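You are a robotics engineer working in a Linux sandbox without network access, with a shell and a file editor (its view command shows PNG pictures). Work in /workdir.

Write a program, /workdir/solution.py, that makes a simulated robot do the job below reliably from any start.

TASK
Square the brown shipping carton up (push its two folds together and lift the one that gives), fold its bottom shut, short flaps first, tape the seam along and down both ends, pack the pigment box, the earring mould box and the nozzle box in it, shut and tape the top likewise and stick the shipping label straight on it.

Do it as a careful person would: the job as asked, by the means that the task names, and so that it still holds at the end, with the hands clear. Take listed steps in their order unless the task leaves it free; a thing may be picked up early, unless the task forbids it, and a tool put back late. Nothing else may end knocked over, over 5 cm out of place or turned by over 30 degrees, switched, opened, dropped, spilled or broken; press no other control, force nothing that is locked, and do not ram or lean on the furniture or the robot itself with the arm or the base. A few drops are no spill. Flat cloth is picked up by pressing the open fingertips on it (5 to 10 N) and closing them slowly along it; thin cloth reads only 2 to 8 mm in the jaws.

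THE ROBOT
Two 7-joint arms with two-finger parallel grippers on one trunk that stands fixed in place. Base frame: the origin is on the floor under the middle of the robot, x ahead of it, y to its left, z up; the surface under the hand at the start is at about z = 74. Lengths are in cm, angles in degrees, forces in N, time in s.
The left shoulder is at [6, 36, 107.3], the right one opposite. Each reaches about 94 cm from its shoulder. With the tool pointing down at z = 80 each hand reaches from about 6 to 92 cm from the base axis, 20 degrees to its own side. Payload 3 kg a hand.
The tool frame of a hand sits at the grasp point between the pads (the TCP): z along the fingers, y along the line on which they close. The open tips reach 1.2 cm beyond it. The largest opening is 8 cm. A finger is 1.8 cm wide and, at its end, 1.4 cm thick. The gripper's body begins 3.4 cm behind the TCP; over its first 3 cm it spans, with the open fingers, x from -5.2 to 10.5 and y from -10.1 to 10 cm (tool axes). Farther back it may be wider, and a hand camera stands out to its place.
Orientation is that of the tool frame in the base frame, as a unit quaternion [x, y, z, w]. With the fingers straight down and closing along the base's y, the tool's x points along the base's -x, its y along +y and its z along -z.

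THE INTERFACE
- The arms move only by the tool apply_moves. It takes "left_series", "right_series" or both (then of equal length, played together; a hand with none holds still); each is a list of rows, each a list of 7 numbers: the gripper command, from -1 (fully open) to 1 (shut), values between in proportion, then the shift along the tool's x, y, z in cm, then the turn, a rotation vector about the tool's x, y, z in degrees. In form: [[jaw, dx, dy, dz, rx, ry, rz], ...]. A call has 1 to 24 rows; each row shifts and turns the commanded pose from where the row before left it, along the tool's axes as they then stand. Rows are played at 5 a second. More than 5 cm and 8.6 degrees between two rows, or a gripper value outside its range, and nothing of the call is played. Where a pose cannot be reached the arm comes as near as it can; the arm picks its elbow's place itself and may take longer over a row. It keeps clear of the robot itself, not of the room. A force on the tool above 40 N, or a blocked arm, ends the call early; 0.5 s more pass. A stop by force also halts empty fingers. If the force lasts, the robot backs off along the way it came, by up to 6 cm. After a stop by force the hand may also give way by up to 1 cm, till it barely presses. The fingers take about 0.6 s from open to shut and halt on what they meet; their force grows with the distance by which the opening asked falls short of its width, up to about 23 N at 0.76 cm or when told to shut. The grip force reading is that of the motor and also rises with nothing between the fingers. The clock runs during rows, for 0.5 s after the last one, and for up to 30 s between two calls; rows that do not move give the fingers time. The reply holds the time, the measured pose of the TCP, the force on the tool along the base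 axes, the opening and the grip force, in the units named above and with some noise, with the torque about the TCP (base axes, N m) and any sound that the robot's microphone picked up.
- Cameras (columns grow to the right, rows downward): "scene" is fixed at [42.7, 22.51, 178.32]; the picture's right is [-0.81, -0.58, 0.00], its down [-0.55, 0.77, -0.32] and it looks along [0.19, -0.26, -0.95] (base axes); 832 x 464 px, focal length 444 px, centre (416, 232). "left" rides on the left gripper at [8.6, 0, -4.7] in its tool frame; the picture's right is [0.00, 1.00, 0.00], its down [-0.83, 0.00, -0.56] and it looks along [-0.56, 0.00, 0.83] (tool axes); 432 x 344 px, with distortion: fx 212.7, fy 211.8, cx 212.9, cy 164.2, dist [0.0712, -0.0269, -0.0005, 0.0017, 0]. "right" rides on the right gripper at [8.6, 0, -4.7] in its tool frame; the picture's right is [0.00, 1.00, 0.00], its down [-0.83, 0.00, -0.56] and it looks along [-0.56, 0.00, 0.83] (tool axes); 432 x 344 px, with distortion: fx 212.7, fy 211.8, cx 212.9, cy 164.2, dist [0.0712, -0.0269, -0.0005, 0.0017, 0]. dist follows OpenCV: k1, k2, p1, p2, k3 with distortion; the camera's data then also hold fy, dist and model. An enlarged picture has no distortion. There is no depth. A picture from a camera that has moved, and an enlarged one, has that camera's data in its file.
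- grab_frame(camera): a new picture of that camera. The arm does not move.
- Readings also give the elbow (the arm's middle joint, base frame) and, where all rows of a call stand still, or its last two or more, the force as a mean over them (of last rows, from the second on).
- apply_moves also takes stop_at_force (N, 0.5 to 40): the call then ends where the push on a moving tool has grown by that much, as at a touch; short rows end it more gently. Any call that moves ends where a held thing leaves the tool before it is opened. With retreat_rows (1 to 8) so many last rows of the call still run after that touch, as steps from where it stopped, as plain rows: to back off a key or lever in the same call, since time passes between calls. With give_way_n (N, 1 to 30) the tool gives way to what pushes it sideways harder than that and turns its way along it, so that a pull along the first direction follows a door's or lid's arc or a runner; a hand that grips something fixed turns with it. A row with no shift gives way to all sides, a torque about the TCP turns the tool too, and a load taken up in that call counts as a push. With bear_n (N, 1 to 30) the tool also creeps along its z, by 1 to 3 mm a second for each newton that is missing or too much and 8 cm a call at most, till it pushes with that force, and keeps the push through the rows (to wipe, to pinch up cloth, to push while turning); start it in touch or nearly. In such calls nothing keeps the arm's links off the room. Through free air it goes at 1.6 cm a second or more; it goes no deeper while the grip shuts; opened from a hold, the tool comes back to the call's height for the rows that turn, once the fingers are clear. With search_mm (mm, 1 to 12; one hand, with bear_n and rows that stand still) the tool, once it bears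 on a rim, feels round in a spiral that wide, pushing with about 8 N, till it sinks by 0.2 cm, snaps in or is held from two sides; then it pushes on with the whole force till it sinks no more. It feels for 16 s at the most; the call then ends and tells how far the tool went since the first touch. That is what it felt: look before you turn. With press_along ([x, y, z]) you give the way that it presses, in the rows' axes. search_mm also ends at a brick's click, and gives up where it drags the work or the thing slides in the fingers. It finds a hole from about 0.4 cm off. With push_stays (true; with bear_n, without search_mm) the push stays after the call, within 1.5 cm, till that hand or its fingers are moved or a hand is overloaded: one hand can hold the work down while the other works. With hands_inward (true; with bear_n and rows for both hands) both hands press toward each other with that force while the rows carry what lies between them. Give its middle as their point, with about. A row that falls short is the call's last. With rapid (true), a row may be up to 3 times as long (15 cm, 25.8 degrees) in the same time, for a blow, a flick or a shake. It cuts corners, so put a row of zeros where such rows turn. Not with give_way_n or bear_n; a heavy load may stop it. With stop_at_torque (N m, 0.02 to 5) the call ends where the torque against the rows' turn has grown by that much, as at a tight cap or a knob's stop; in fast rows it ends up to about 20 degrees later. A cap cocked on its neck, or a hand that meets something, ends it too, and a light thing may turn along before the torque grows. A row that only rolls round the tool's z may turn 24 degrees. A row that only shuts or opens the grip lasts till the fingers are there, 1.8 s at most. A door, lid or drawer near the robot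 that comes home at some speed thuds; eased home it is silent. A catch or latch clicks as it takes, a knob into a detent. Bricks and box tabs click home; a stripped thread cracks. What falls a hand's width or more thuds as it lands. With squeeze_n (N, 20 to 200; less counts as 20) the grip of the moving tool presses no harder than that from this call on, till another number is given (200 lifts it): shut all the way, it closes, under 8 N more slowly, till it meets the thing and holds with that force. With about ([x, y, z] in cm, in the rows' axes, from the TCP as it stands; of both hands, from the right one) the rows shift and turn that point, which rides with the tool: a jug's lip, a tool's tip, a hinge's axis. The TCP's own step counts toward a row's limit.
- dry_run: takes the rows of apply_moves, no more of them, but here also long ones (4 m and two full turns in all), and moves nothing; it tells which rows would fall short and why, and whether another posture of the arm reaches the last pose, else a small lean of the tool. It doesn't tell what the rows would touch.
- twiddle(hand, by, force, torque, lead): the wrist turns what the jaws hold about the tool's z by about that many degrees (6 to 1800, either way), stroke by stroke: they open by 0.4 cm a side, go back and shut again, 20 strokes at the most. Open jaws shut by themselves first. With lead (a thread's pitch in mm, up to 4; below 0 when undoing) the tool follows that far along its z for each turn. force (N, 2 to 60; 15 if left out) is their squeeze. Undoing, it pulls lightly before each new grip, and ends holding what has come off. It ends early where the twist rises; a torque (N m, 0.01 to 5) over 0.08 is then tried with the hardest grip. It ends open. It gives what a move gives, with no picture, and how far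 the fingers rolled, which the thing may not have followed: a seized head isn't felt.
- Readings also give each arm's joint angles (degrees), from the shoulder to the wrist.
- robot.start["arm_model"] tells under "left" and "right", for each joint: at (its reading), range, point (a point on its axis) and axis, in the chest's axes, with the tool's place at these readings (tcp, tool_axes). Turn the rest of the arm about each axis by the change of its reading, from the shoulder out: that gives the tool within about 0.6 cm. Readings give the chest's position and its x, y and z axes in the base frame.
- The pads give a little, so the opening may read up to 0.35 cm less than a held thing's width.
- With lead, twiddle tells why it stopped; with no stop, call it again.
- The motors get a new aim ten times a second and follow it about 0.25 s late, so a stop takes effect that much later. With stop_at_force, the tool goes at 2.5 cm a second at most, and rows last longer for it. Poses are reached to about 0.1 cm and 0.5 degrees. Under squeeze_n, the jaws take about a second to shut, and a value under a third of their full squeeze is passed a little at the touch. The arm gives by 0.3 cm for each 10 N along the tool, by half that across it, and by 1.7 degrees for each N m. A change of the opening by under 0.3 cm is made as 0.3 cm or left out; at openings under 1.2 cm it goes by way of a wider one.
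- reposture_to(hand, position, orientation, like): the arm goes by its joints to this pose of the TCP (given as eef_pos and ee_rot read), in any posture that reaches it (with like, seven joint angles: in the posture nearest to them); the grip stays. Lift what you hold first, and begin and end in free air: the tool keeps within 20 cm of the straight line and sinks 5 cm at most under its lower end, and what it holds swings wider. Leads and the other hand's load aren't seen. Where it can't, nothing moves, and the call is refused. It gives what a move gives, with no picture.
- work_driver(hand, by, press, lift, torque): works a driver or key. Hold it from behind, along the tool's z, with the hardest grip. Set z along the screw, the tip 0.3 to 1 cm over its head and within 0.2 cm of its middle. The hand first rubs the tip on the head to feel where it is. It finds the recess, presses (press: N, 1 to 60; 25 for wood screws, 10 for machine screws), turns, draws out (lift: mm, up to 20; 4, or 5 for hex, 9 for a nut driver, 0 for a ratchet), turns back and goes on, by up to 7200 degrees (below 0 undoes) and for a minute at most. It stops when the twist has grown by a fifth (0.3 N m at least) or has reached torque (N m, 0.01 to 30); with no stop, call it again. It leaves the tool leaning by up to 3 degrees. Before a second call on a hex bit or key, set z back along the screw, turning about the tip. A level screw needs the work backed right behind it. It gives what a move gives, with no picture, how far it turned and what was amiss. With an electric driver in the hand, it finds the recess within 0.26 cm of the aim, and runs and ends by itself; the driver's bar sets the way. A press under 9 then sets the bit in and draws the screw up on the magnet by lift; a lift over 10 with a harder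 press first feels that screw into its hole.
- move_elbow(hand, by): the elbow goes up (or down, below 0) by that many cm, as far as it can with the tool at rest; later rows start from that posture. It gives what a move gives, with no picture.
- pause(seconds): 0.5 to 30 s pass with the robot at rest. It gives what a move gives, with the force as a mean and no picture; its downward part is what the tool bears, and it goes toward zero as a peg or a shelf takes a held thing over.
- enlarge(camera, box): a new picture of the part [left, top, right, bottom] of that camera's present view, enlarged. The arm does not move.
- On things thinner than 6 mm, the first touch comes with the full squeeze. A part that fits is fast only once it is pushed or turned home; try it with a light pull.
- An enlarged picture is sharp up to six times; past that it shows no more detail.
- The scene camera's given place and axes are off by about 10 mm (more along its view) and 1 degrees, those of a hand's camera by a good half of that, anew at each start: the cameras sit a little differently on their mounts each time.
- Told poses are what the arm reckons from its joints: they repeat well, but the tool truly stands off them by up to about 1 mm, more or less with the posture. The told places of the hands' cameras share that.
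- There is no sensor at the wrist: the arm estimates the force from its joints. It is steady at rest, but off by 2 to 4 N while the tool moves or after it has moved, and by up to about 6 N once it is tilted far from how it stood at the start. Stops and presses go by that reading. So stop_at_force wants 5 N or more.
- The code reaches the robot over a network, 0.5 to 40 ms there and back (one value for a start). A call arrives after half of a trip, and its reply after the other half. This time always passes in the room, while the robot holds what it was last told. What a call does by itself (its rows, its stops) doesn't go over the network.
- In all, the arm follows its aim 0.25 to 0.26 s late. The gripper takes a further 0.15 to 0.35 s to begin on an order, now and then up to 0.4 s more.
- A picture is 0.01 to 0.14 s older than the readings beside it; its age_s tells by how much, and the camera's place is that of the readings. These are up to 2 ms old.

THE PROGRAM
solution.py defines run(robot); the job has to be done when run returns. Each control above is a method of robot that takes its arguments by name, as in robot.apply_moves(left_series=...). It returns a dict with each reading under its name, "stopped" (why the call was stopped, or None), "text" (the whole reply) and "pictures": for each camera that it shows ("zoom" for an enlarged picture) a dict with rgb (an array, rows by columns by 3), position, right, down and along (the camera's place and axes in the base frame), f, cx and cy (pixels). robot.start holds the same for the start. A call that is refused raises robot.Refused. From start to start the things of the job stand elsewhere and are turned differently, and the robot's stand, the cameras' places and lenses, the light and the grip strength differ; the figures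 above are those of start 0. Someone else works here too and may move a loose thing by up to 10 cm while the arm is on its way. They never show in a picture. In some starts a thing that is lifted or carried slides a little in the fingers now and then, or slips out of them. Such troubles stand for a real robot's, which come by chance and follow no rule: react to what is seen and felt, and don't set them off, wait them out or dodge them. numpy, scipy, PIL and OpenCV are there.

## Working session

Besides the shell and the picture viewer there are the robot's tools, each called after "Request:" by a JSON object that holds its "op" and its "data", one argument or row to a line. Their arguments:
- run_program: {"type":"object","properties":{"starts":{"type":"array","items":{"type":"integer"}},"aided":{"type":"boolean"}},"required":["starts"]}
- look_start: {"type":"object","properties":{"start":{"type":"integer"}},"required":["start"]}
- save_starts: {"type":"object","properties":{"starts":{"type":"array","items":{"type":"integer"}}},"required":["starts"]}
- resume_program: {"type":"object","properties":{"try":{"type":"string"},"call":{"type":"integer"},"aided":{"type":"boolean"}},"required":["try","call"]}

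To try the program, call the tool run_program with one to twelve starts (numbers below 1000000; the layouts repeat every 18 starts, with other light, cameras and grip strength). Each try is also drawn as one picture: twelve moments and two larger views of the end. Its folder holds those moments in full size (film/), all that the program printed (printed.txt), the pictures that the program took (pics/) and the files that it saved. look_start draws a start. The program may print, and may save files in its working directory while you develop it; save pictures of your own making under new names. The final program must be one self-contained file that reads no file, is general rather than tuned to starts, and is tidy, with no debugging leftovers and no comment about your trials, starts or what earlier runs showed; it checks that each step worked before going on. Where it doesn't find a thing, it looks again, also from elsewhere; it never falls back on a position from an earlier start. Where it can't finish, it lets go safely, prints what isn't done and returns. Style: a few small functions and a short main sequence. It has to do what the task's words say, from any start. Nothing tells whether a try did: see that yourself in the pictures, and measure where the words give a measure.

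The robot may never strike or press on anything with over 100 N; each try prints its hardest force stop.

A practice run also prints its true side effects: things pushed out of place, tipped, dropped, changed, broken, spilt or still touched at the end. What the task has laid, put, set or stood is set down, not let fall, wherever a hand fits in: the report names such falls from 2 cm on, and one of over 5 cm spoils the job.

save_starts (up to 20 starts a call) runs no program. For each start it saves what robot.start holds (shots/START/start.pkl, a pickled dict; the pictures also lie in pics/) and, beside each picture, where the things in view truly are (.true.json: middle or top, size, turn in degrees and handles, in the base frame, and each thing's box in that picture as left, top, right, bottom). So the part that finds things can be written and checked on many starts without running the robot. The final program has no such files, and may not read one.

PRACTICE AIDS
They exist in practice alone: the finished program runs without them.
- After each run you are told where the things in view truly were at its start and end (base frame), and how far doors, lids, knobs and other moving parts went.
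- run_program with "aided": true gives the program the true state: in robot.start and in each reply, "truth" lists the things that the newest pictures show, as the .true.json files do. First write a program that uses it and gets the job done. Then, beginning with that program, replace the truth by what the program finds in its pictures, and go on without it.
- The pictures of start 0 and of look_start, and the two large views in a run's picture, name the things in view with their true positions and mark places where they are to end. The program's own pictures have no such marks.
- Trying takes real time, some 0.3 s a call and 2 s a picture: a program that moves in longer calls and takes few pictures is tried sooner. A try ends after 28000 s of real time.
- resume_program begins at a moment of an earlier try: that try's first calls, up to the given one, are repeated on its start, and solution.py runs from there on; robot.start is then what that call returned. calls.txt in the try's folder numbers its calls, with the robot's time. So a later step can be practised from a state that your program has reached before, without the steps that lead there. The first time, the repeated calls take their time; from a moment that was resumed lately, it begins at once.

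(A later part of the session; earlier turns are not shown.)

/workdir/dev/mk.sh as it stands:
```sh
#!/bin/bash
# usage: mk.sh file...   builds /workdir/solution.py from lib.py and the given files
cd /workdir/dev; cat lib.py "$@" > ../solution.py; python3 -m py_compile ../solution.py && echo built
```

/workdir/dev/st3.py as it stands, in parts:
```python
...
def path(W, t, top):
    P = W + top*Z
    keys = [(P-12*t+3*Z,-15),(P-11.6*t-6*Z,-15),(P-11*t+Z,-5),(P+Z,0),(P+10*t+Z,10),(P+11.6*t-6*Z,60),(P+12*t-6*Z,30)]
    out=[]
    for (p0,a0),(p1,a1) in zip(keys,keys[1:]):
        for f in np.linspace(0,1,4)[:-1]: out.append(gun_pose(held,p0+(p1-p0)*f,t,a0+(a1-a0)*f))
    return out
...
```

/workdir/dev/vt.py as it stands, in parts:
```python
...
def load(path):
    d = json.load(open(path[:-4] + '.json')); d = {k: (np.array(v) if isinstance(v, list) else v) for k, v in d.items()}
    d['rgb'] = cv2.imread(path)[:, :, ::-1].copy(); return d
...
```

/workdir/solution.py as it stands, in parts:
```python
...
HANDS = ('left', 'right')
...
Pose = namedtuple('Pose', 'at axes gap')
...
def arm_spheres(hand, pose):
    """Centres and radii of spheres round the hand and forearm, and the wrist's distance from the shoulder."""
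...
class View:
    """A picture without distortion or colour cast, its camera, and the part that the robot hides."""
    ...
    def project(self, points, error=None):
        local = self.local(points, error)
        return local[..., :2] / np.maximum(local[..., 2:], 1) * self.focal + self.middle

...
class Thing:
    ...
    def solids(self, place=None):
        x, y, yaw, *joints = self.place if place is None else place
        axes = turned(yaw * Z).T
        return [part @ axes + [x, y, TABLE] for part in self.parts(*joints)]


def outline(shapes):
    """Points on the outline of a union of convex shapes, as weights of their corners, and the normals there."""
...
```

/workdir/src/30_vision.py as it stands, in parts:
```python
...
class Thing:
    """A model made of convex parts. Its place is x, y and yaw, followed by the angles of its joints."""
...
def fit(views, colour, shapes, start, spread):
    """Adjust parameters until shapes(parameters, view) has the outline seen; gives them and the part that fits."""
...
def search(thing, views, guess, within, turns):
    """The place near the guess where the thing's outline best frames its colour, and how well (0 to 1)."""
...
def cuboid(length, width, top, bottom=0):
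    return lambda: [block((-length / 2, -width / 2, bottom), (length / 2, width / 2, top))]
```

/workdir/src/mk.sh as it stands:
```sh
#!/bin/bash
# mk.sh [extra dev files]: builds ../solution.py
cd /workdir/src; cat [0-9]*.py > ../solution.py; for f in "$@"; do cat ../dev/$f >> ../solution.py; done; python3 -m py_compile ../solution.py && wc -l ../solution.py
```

```bash
cd /workdir; ls shots | head -30
```

```text
0
1
10
11
12
13
14
15
16
17
2
3
4
5
6
7
8
9
```

```bash
cd /workdir; cd src && ./mk.sh && cd ..; cat > dev/tv.py <<'E'
import sys, pickle, time; sys.path.insert(0, '/workdir')
from solution import *
np.set_printoptions(precision=2, suppress=True, linewidth=200)
def mkview(entry, err=np.zeros(6)):
    cam, pic, poses, truth = entry
    sp = [arm_spheres(h, Pose(*poses[h])) for h in HANDS]
    return View(pic, err, (np.vstack([s[0] for s in sp]), np.concatenate([s[1] for s in sp])))
def draw(view, things, scale=2):
    im = np.clip(view.rgb * 150, 0, 255).astype(np.uint8); im[~view.known] //= 2
    im = cv2.resize(im, None, fx=scale, fy=scale, interpolation=cv2.INTER_CUBIC)
    for th in things:
        d = [view.project(s) for s in th.solids()]; w, n = outline(d)
        for p in w @ np.vstack(d): cv2.circle(im, tuple(np.int32((p + .5) * scale - .5)), 1, (0, 0, 255), -1)
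    return im
def save(name, ims, cols=3):
    H = max(i.shape[0] for i in ims); W = max(i.shape[1] for i in ims)
    out = np.zeros((H * ((len(ims) + cols - 1) // cols), W * cols, 3), np.uint8)
    for k, i in enumerate(ims): out[k // cols * H:k // cols * H + i.shape[0], k % cols * W:k % cols * W + i.shape[1]] = i
    cv2.imwrite(name, out[..., ::-1])
if __name__ == '__main__':
    V = pickle.load(open('/workdir/runs/065_start19/views.pkl', 'rb'))
    for t in V[0][3]: print({k: v for k, v in t.items() if k in ('name', 'centre', 'size', 'yaw', 'top')})
    ims = []
    for s in (19, 24, 33, 43):
        V = pickle.load(open(f'/workdir/runs/065_start{s}/views.pkl', 'rb'))
        ims.append(draw(mkview(V[0]), [], 1))
    save('/tmp/a.png', ims, 2)
E
python3 dev/tv.py
```

```text
468 ../solution.py
{'name': 'brown shipping carton', 'centre': [35.9, -17.2, 74.2], 'size': [20.0, 10.1, 0.4], 'yaw': -73.0}
{'name': 'pigment box', 'centre': [60.6, -15.8, 75.7], 'size': [9.0, 4.5, 3.5], 'yaw': -90.0}
{'name': 'brown shipping carton inside', 'top': [31.6, -18.5, 81.3], 'size': [18.8, 12.8], 'yaw': -73.0}
{'name': 'earring mould box', 'centre': [62.2, -27.9, 75.5], 'size': [8.5, 4.8, 3.0], 'yaw': -140.0}
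{'name': 'nozzle box', 'centre': [56.8, -7.1, 75.4], 'size': [7.0, 4.0, 2.8], 'yaw': -175.0}
{'name': 'shipping label', 'centre': [39.1, 32.7, 81.5], 'size': [6.0, 9.5, 0.0], 'yaw': -78.0}
{'name': 'label feeder', 'centre': [42.6, 33.5, 77.7], 'size': [12.0, 11.8, 7.5], 'yaw': -78.0}
{'name': 'brown shipping carton back bottom flap', 'centre': [31.8, -33.1, 75.1]}
{'name': 'brown shipping carton back wall', 'centre': [40.1, -30.5, 75.1]}
{'name': 'brown shipping carton back top flap', 'centre': [48.3, -27.9, 75.1]}
```

View /tmp/a.png

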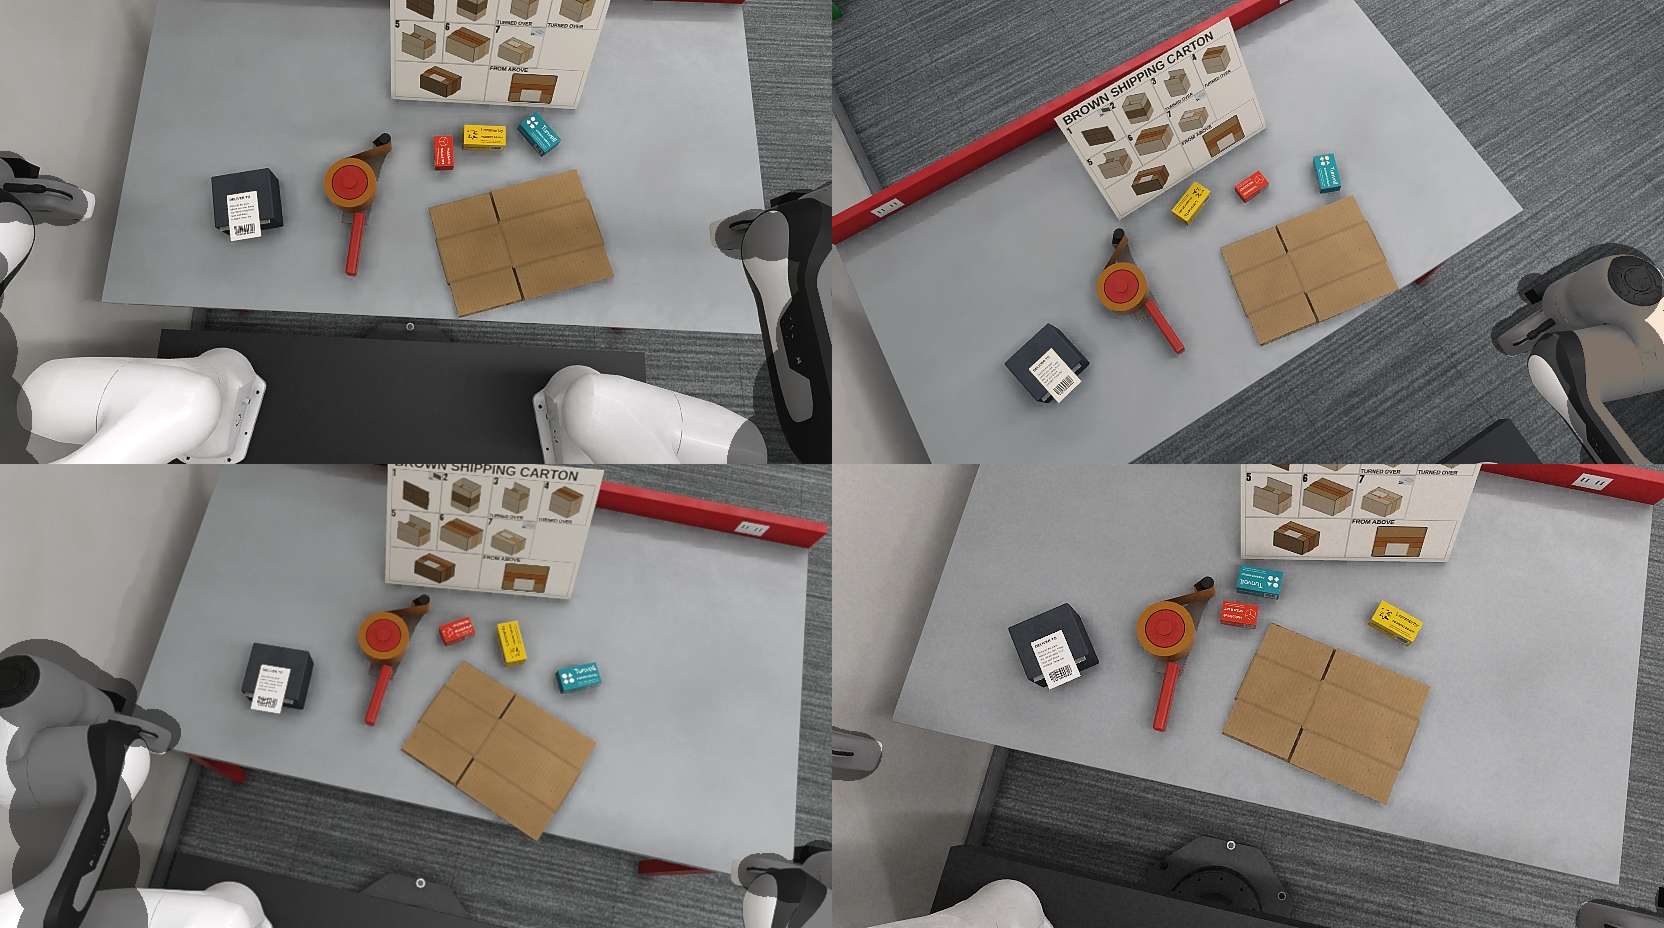

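```bash
cd /workdir; cat > dev/tv2.py <<'E'
from tv import *
def make():
    return dict(carton=Thing('brown shipping carton', 'card', lying_carton, [2]),
      gun=Thing('red tape gun', 'warm', tape_gun), feeder=Thing('label feeder', 'dark', cuboid(11.8, 10.5, 7.5)),
      label=Thing('shipping label', 'white', cuboid(6, 9.5, 7.55, 7.45)),
      pig=Thing('pigment box', 'yellow', cuboid(9, 4.5, 3.5)), ear=Thing('earring mould box', 'teal', cuboid(8.5, 4.8, 3)), noz=Thing('nozzle box', 'red', cuboid(7, 4, 2.8)))
def err(th, T):
    t = T[th.name]; m = 360 if th.name in ('red tape gun', 'brown shipping carton') else 180
    return np.r_[th.place[:2] - t['centre'][:2], (th.place[2] - t['yaw'] + m / 2) % m - m / 2, th.place[3:]]
if __name__ == '__main__':
  ims = []
  for s in (19, 24, 33, 43):
    V = pickle.load(open(f'/workdir/runs/065_start{s}/views.pkl', 'rb')); T = {t['name']: t for e in V for t in e[3]}
    sc = mkview(V[0]); things = make()
    for k, th in things.items():
        t0 = time.time(); base = {'gun': 0, 'feeder': -90}.get(k, -90)
        guess = th.place.copy(); guess[:3] = 55, 0, base
        th.place, score = search(th, [sc], guess, 55, range(-90, 90, 10)); e0 = err(th, T); t1 = time.time()
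        p, q = fit([sc], th.colour, lambda p, v: [v.project(x) for x in th.solids(p)], th.place, [3, 3, 10] + [.1] * (len(guess) - 3)); th.place = p
        print(s, k, 'score %.2f' % score, e0, 'q %.2f' % q, err(th, T), 't %.1f %.1f' % (t1 - t0, time.time() - t1))
    ims.append(draw(sc, things.values(), 1))
  save('/tmp/a.png', ims, 2)
E
cd dev; python3 tv2.py
```

```text
19 carton score 0.92 [0.1 0.2 3.  2. ] q 0.79 [0.66 0.21 0.46 2.  ] t 0.2 0.0
19 gun score 0.73 [0.8 0.4 4. ] q 0.72 [ 0.67 -0.05 -0.43] t 0.1 0.0
19 feeder score 0.54 [ 0.4 -0.5  8. ] q 0.82 [ 0.61 -0.55  0.75] t 0.1 0.0
19 label score 0.64 [ 0.4 -0.7 -2. ] q 1.00 [ 0.35 -0.56  0.37] t 0.1 0.0
19 pig score 0.64 [  0.9   0.3 -10. ] q 0.57 [ 0.11  0.28 -1.74] t 0.1 0.0
19 ear score 0.74 [0.3 0.4 0. ] q 0.91 [ 0.24  0.42 -0.63] t 0.1 0.0
19 noz score 0.80 [ 0.2  0.1 -5. ] q 1.00 [ 0.26  0.1  -1.07] t 0.1 0.0
24 carton score 0.95 [-1.6  0.   0.   2. ] q 1.00 [-1.53 -0.28  0.55  1.99] t 0.1 0.0
24 gun score 0.81 [-1.1  0.  -4. ] q 0.70 [-1.52 -0.16 -0.23] t 0.1 0.0Traceback (most recent call last):
  File "/workdir/dev/tv2.py", line 18, in <module>
    th.place, score = search(th, [sc], guess, 55, range(-90, 90, 10)); e0 = err(th, T); t1 = time.time()
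                                                                            ~~~^^^^^^^
  File "/workdir/dev/tv2.py", line 8, in err
    t = T[th.name]; m = 360 if th.name in ('red tape gun', 'brown shipping carton') else 180
        ~^^^^^^^^^
KeyError: 'label feeder'
```

```bash
cd /workdir/dev; sed -i 's/    t = T\[th.name\]; m/    if th.name not in T: return th.place\n    t = T[th.name]; m/' tv2.py; python3 tv2.py | tail -21
```

```text
24 carton score 0.95 [-1.6  0.   0.   2. ] q 1.00 [-1.53 -0.28  0.55  1.99] t 0.1 0.0
24 gun score 0.81 [-1.1  0.  -4. ] q 0.70 [-1.52 -0.16 -0.23] t 0.1 0.0
24 feeder score 0.55 [ 75.5  27.5 -80. ] q 0.90 [ 75.3   27.06 -76.76] t 0.1 0.0
24 label score 0.64 [-1.9 -0.5 -3. ] q 0.97 [-1.87 -0.36  0.49] t 0.1 0.0
24 pig score 0.75 [-1.4 -0.2 -3. ] q 0.55 [-1.78 -0.01 -1.33] t 0.1 0.0
24 ear score 0.78 [-1.7 -0.3  2. ] q 1.00 [-1.51 -0.08  0.27] t 0.1 0.0
24 noz score 0.86 [-1.2 -0.1 -4. ] q 0.84 [-1.53 -0.15 -3.55] t 0.1 0.0
33 carton score 0.95 [-0.9  1.7  2.   2. ] q 1.00 [-0.93  1.62  0.86  2.  ] t 0.1 0.0
33 gun score 0.79 [-0.5  2.1  4. ] q 0.74 [-0.57  1.79  0.24] t 0.1 0.0
33 feeder score 0.50 [-1.   1.8  7. ] q 0.79 [-0.94  1.58  0.52] t 0.1 0.0
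33 label score 0.68 [-0.9  1.5 -3. ] q 0.97 [-1.26  1.56 -0.34] t 0.1 0.0
33 pig score 0.79 [-0.7  1.6 -4. ] q 0.52 [-1.06  1.76 -2.79] t 0.1 0.0
33 ear score 0.76 [-0.7  1.7 -5. ] q 0.88 [-0.63  1.76 -2.71] t 0.1 0.0
33 noz score 0.83 [-1.1  2.   7. ] q 0.85 [-0.9   1.83  2.9 ] t 0.1 0.0
43 carton score 0.95 [0.5 0.1 1.  2. ] q 1.00 [ 0.77 -0.03 -0.14  2.01] t 0.1 0.0
43 gun score 0.85 [ 1.6  0.3 -1. ] q 0.74 [ 1.17  0.23 -0.01] t 0.1 0.0
43 feeder score 0.54 [1.8 1.5 3. ] q 0.86 [ 1.24  0.43 -0.13] t 0.1 0.0
43 label score 0.65 [1.1 0.2 3. ] q 0.97 [0.83 0.24 0.4 ] t 0.1 0.0
43 pig score 0.76 [ 1.2 -0.3 -2. ] q 0.63 [ 0.73 -0.13 -0.3 ] t 0.1 0.0
43 ear score 0.77 [ 1.5  0.  -2. ] q 0.89 [ 0.94  0.04 -0.99] t 0.1 0.0
43 noz score 0.81 [-5. 14. 46.] q 0.40 [-5.17 13.66 45.34] t 0.1 0.0
```

View /tmp/a.png

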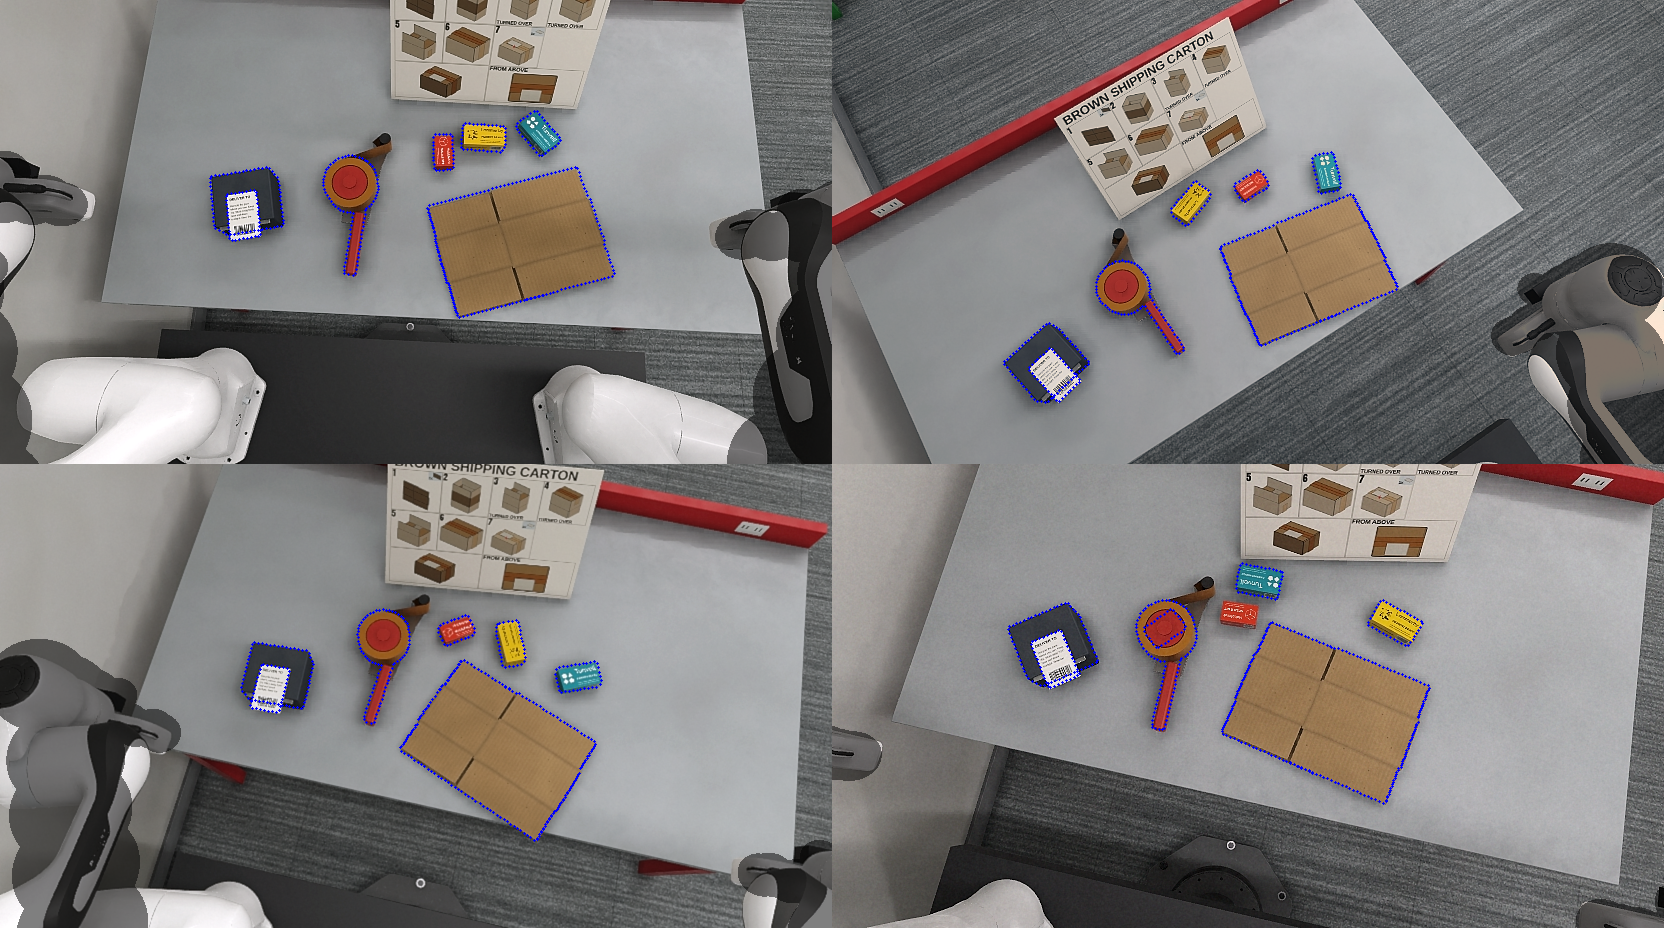

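```bash
cd /workdir/dev; cat > tv3.py <<'E'
from tv2 import *
ims = []
for s in (19, 24, 33, 43):
    V = pickle.load(open(f'/workdir/runs/065_start{s}/views.pkl', 'rb')); T = {t['name']: t for e in V for t in e[3]}
    sc = mkview(V[0]); things = make(); c = things['carton']
    c.place[:3] = 55, 0, -90; c.place, score = search(c, [sc], c.place, 55, range(-90, 90, 10))
    views = {h: [mkview(e) for e in V if e[0] == h] for h in HANDS}
    c.place = fit(views['left'] + views['right'], 'card', lambda p, v: [v.project(x) for x in c.solids(p)], c.place, [3, 3, 10, .1])[0]
    print(s, 'uncal', err(c, T)); t0 = time.time()
    def shapes(values, view):
        error = values[3:9] if view in views['left'] else values[9:]
        return [view.project(solid, error) for solid in c.solids([*values[:3], *c.place[3:]])]
    values, q = fit(views['left'] + views['right'], 'card', shapes, np.r_[c.place[:3], np.zeros(12)], [3, 3, 5] + [1] * 12)
    c.place[:3] = values[:3]; print('  cal', err(c, T), 'q %.2f' % q, values[3:9], values[9:], '%.1f s' % (time.time() - t0))
    for h, e in zip(HANDS, (values[3:9], values[9:])):
        for v in views[h]: v.error = e
    for k, th in things.items():
        if th.name in T: th.place[:3] = *T[th.name]['centre'][:2], T[th.name]['yaw']
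    if s in (19, 33): ims += [draw(v, things.values(), 1) for h in HANDS for v in views[h]]
    for k, th in things.items():
        if th.name not in T: continue
        out = []
        for v in views['left'] + views['right']:
            p0 = th.place.copy(); p, q = fit([v], th.colour, lambda p, v: [v.project(x) for x in th.solids(p)], p0, [3, 3, 10] + [.1] * (len(p0) - 3))
            if q > .45: out.append('%.2f %.2f %.1f q%.1f' % (*(p - p0)[:3], q))
        print('    ', k, ' | '.join(out))
save('/tmp/a.png', ims, 3)
E
python3 tv3.py
```

```text
19 uncal [ 0.1  -0.06  0.06  2.  ]
  cal [0.03 0.1  0.13 2.  ] q 0.99 [-0.37  0.36 -0.52 -0.36 -0.33  0.02] [ 0.26 -0.23  0.54 -0.08  0.3   0.17] 0.5 s
     carton -0.05 0.05 0.4 q1.0 | 0.01 0.13 0.1 q1.0 | 0.04 0.10 -0.0 q1.0 | 0.02 0.11 0.2 q1.0 | 0.04 0.11 0.1 q1.0 | 0.04 0.07 0.1 q1.0
     gun 0.40 0.55 1.6 q0.6 | 1.01 0.47 0.0 q0.8 | 0.45 0.63 0.5 q0.9
     feeder 0.68 0.46 0.8 q0.6
     label 0.84 0.80 0.6 q0.6
     pig -0.02 0.02 -0.1 q0.5 | 0.44 -0.09 1.9 q0.5 | 0.18 0.02 0.3 q0.5
     ear 0.04 -0.21 -0.9 q0.9 | 0.11 -0.15 -4.5 q0.8 | 0.28 -0.19 -2.8 q0.9 | 0.24 -0.28 -0.9 q0.6 | 0.11 -0.03 -0.4 q0.9
     noz 0.30 0.01 -0.2 q0.8 | 0.42 0.13 2.4 q0.7 | 0.45 -0.02 -0.9 q1.0 | 0.42 0.14 1.5 q0.9 | 0.43 0.11 -0.5 q0.7
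24 uncal [-0.32 -0.27 -0.32  1.97]
  cal [-0.05 -0.02  0.49  1.97] q 1.00 [ 0.06 -0.09 -1.36 -0.24  0.65 -0.28] [-0.2   0.48 -0.3  -0.01 -0.02 -0.8 ] 0.5 s
     carton -0.05 -0.01 0.5 q1.0 | -0.09 -0.04 0.5 q1.0 | -0.03 0.02 0.5 q1.0 | -0.02 -0.01 0.5 q1.0 | -0.04 -0.05 0.4 q1.0 | -0.05 -0.02 0.5 q1.0
     gun 0.25 0.70 -0.3 q0.8
     label 0.43 1.51 0.8 q0.6
     pig 0.30 0.15 -1.9 q0.6 | 0.03 0.08 -1.5 q0.5 | 0.22 0.16 -2.5 q0.7
     ear 0.22 -0.40 1.1 q0.5 | 0.25 -0.44 0.6 q0.5 | 0.39 -0.31 -2.1 q0.5
     noz 0.07 -0.10 -0.5 q0.7 | 0.06 -0.14 -0.9 q0.7 | 0.07 -0.10 -1.3 q0.7 | 0.38 -0.19 -0.4 q0.5 | 0.08 0.03 0.2 q0.8 | 0.14 0.27 -2.1 q0.9
33 uncal [-0.13  0.14 -0.25  1.98]
  cal [0.08 0.06 0.25 1.98] q 0.98 [-0.67  0.54 -1.35 -0.25  0.11  0.02] [-0.3   0.38 -0.34 -0.2   0.12 -0.52] 0.5 s
     carton 0.07 0.12 0.4 q1.0 | 0.11 0.05 0.2 q1.0 | 0.11 0.05 0.2 q1.0 | 0.09 0.01 0.2 q1.0 | 0.08 0.03 0.2 q1.0 | 0.02 0.05 0.4 q0.9
     gun 0.30 0.56 1.3 q0.8 | 0.16 0.41 1.5 q0.7 | 0.23 0.39 0.8 q0.8 | 0.32 -0.01 -0.9 q0.9
     feeder 0.46 0.35 -0.4 q1.0 | 0.26 0.12 1.8 q0.8
     label 0.08 0.38 -0.0 q0.5
     pig -0.09 0.19 1.0 q0.5 | -0.00 0.06 -1.6 q0.5
     ear 0.24 -0.13 0.2 q0.9 | 0.30 -0.15 1.9 q0.6 | 0.43 -0.08 -0.2 q0.5 | 0.15 -0.21 1.0 q0.8 | 0.10 0.10 -3.4 q0.8 | 0.06 0.10 -1.2 q0.9
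     noz 0.01 0.16 -1.0 q0.9 | 0.22 0.05 -0.1 q1.0 | 0.30 0.21 -0.8 q0.8 | 0.27 -0.00 0.8 q0.8 | 0.18 0.14 -0.6 q1.0 | 0.06 0.19 0.2 q1.0
43 uncal [ 0.2  -0.32  0.54  1.94]
  cal [ 0.1  -0.04 -0.04  1.94] q 1.00 [-0.42  0.06 -0.39  0.21  0.01  0.33] [ 0.22  0.12  0.18 -0.37  0.38  0.15] 0.5 s
     carton 0.07 -0.01 0.1 q1.0 | 0.11 -0.02 -0.1 q1.0 | 0.21 -0.05 -0.3 q1.0 | 0.11 -0.06 -0.0 q1.0 | 0.10 -0.07 -0.1 q1.0 | 0.05 -0.05 -0.0 q1.0
     gun 0.58 0.16 -0.4 q0.8 | 0.05 0.35 2.0 q0.9 | 0.64 0.30 1.0 q0.8 | 0.26 0.12 0.5 q0.9
     feeder 0.35 0.09 0.2 q0.9
     label 0.09 0.36 0.3 q0.6
     pig -0.16 0.00 -2.3 q0.5 | -0.14 -0.10 -0.5 q0.5
     ear 0.05 0.01 -0.2 q0.6 | 0.63 0.33 -6.3 q0.7 | -0.23 0.03 0.3 q0.5 | 0.07 0.00 0.3 q0.7 | 0.10 0.04 -0.2 q0.8 | 0.23 0.18 -2.3 q0.7
     noz 0.10 -0.07 -0.9 q0.7 | 0.31 0.12 -0.6 q0.9 | 0.56 0.28 0.1 q0.8 | 0.25 -0.01 -0.0 q0.9 | 0.24 0.09 0.9 q0.9 | 0.16 0.23 -2.3 q0.8
```

View /tmp/a.png

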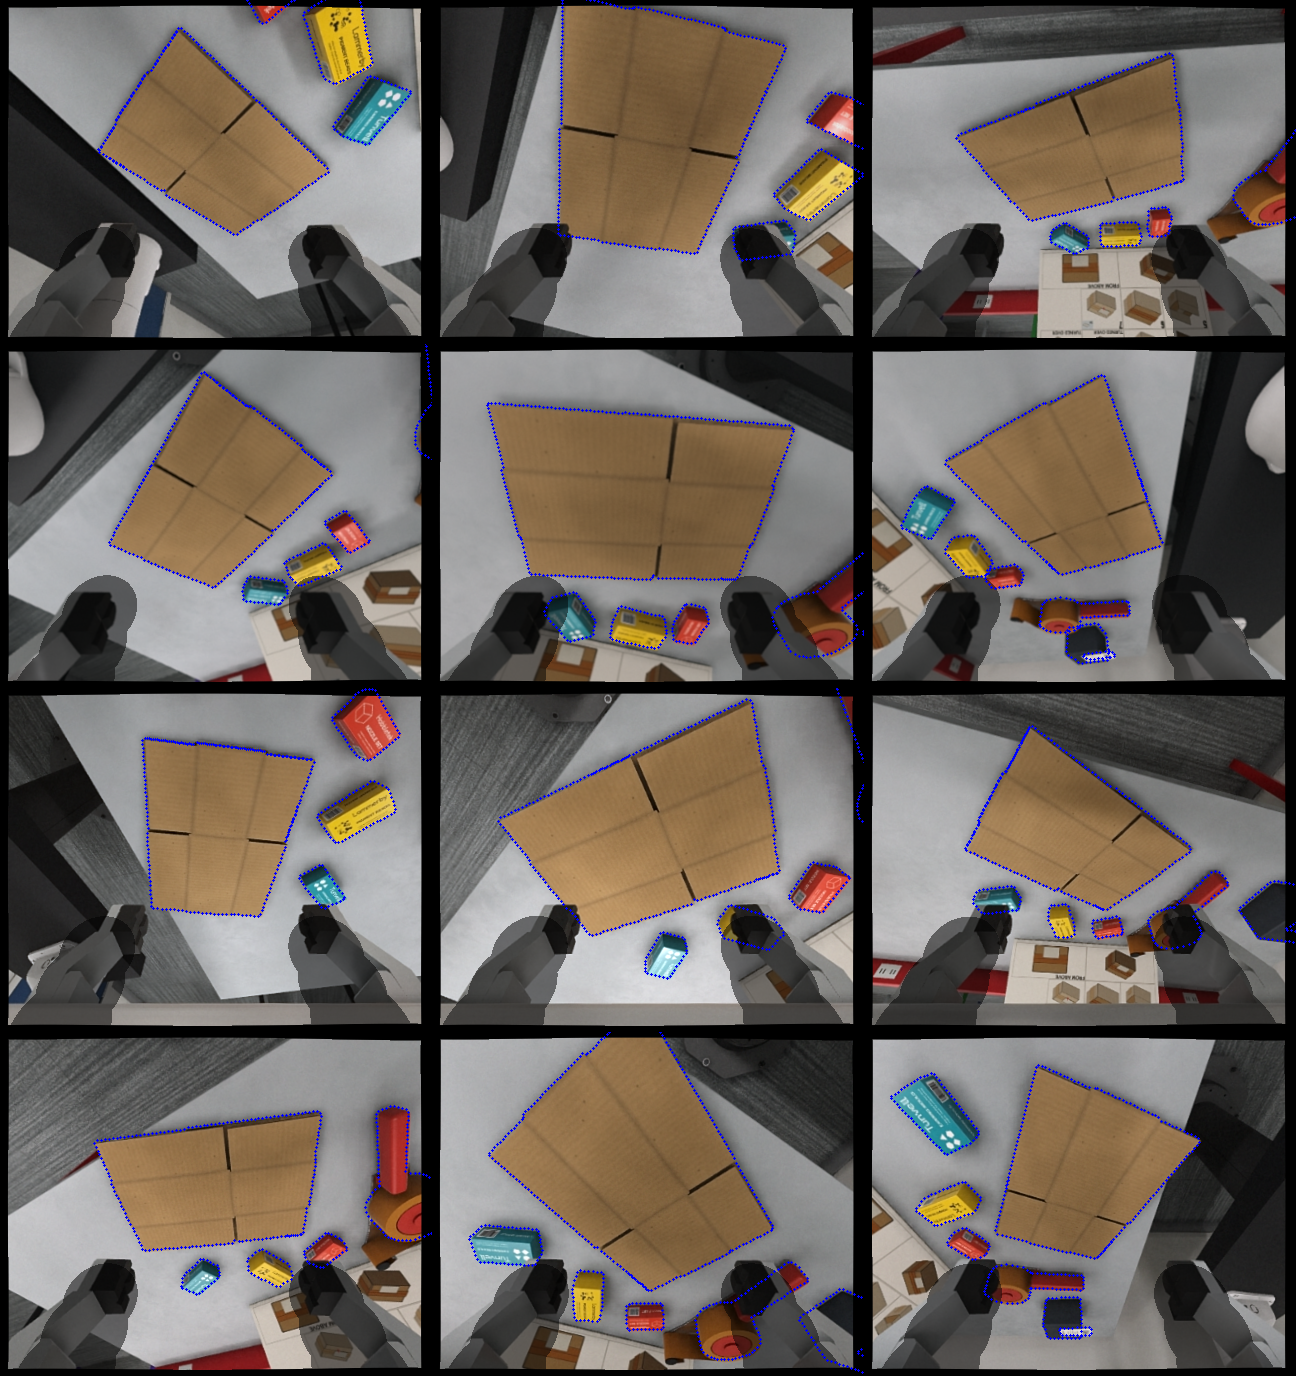

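```bash
cd /workdir/dev; cat > tv4.py <<'E'
from tv2 import *
import glob
def entries():
    for s in (19, 24, 33, 43):
        V = pickle.load(open(f'/workdir/runs/065_start{s}/views.pkl', 'rb'))
        for e in V: yield s, e
stats = {}
for s, e in entries():
    v = mkview(e); T = {t['name']: t for t in e[3]}; hsv = cv2.cvtColor(v.rgb, cv2.COLOR_RGB2HSV)
    for k, th in make().items():
        if th.name not in T or k in ('label',): continue
        th.place[:3] = *T[th.name]['centre'][:2], T[th.name]['yaw']
        p, q = fit([v], th.colour, lambda p, v: [v.project(x) for x in th.solids(p)], th.place, [3, 3, 10] + [.1] * (len(th.place) - 3))
        if q < .3: continue
        m = np.zeros(v.known.shape, np.uint8)
        for x in th.solids(p): cv2.fillConvexPoly(m, cv2.convexHull(np.int32(v.project(x))), 1)
        m = (cv2.erode(m, np.ones((4, 4))) > 0) & v.known
        if m.sum() < 100: continue
        px = hsv[m]; px[:, 0] = (px[:, 0] + 90) % 360 - 90
        px = px[px[:, 1] > .3] if k != 'feeder' else px
        stats.setdefault(k, []).append(np.percentile(px, [10, 50, 90], axis=0))
for k, a in stats.items():
    a = np.array(a); print(k, len(a), 'hue p10 min %.0f, med %.0f..%.0f, p90 max %.0f' % (a[:, 0, 0].min(), a[:, 1, 0].min(), a[:, 1, 0].max(), a[:, 2, 0].max()), 'sat p10 %.2f med %.2f..%.2f p90 %.2f' % (a[:, 0, 1].min(), a[:, 1, 1].min(), a[:, 1, 1].max(), a[:, 2, 1].max()), 'val %.2f %.2f..%.2f %.2f' % (a[:, 0, 2].min(), a[:, 1, 2].min(), a[:, 1, 2].max(), a[:, 2, 2].max()))
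E
python3 tv4.py
```

```text
carton 10 hue p10 min 31, med 32..33, p90 max 34 sat p10 0.42 med 0.44..0.50 p90 0.52 val 0.74 0.82..1.05 1.16
feeder 5 hue p10 min 11, med 77..209, p90 max 231 sat p10 0.01 med 0.03..0.16 p90 0.19 val 0.19 0.27..0.76 1.58
pig 23 hue p10 min 39, med 45..48, p90 max 49 sat p10 0.48 med 0.60..0.86 p90 1.00 val 0.53 1.01..1.51 1.72
ear 28 hue p10 min 8, med 185..190, p90 max 194 sat p10 0.32 med 0.41..0.73 p90 0.77 val 0.25 0.30..1.13 1.46
noz 28 hue p10 min 3, med 5..7, p90 max 9 sat p10 0.38 med 0.48..0.82 p90 0.87 val 0.60 0.93..1.46 1.72
gun 5 hue p10 min 2, med 3..26, p90 max 29 sat p10 0.68 med 0.73..0.76 p90 0.80 val 0.38 0.63..1.01 1.17
```

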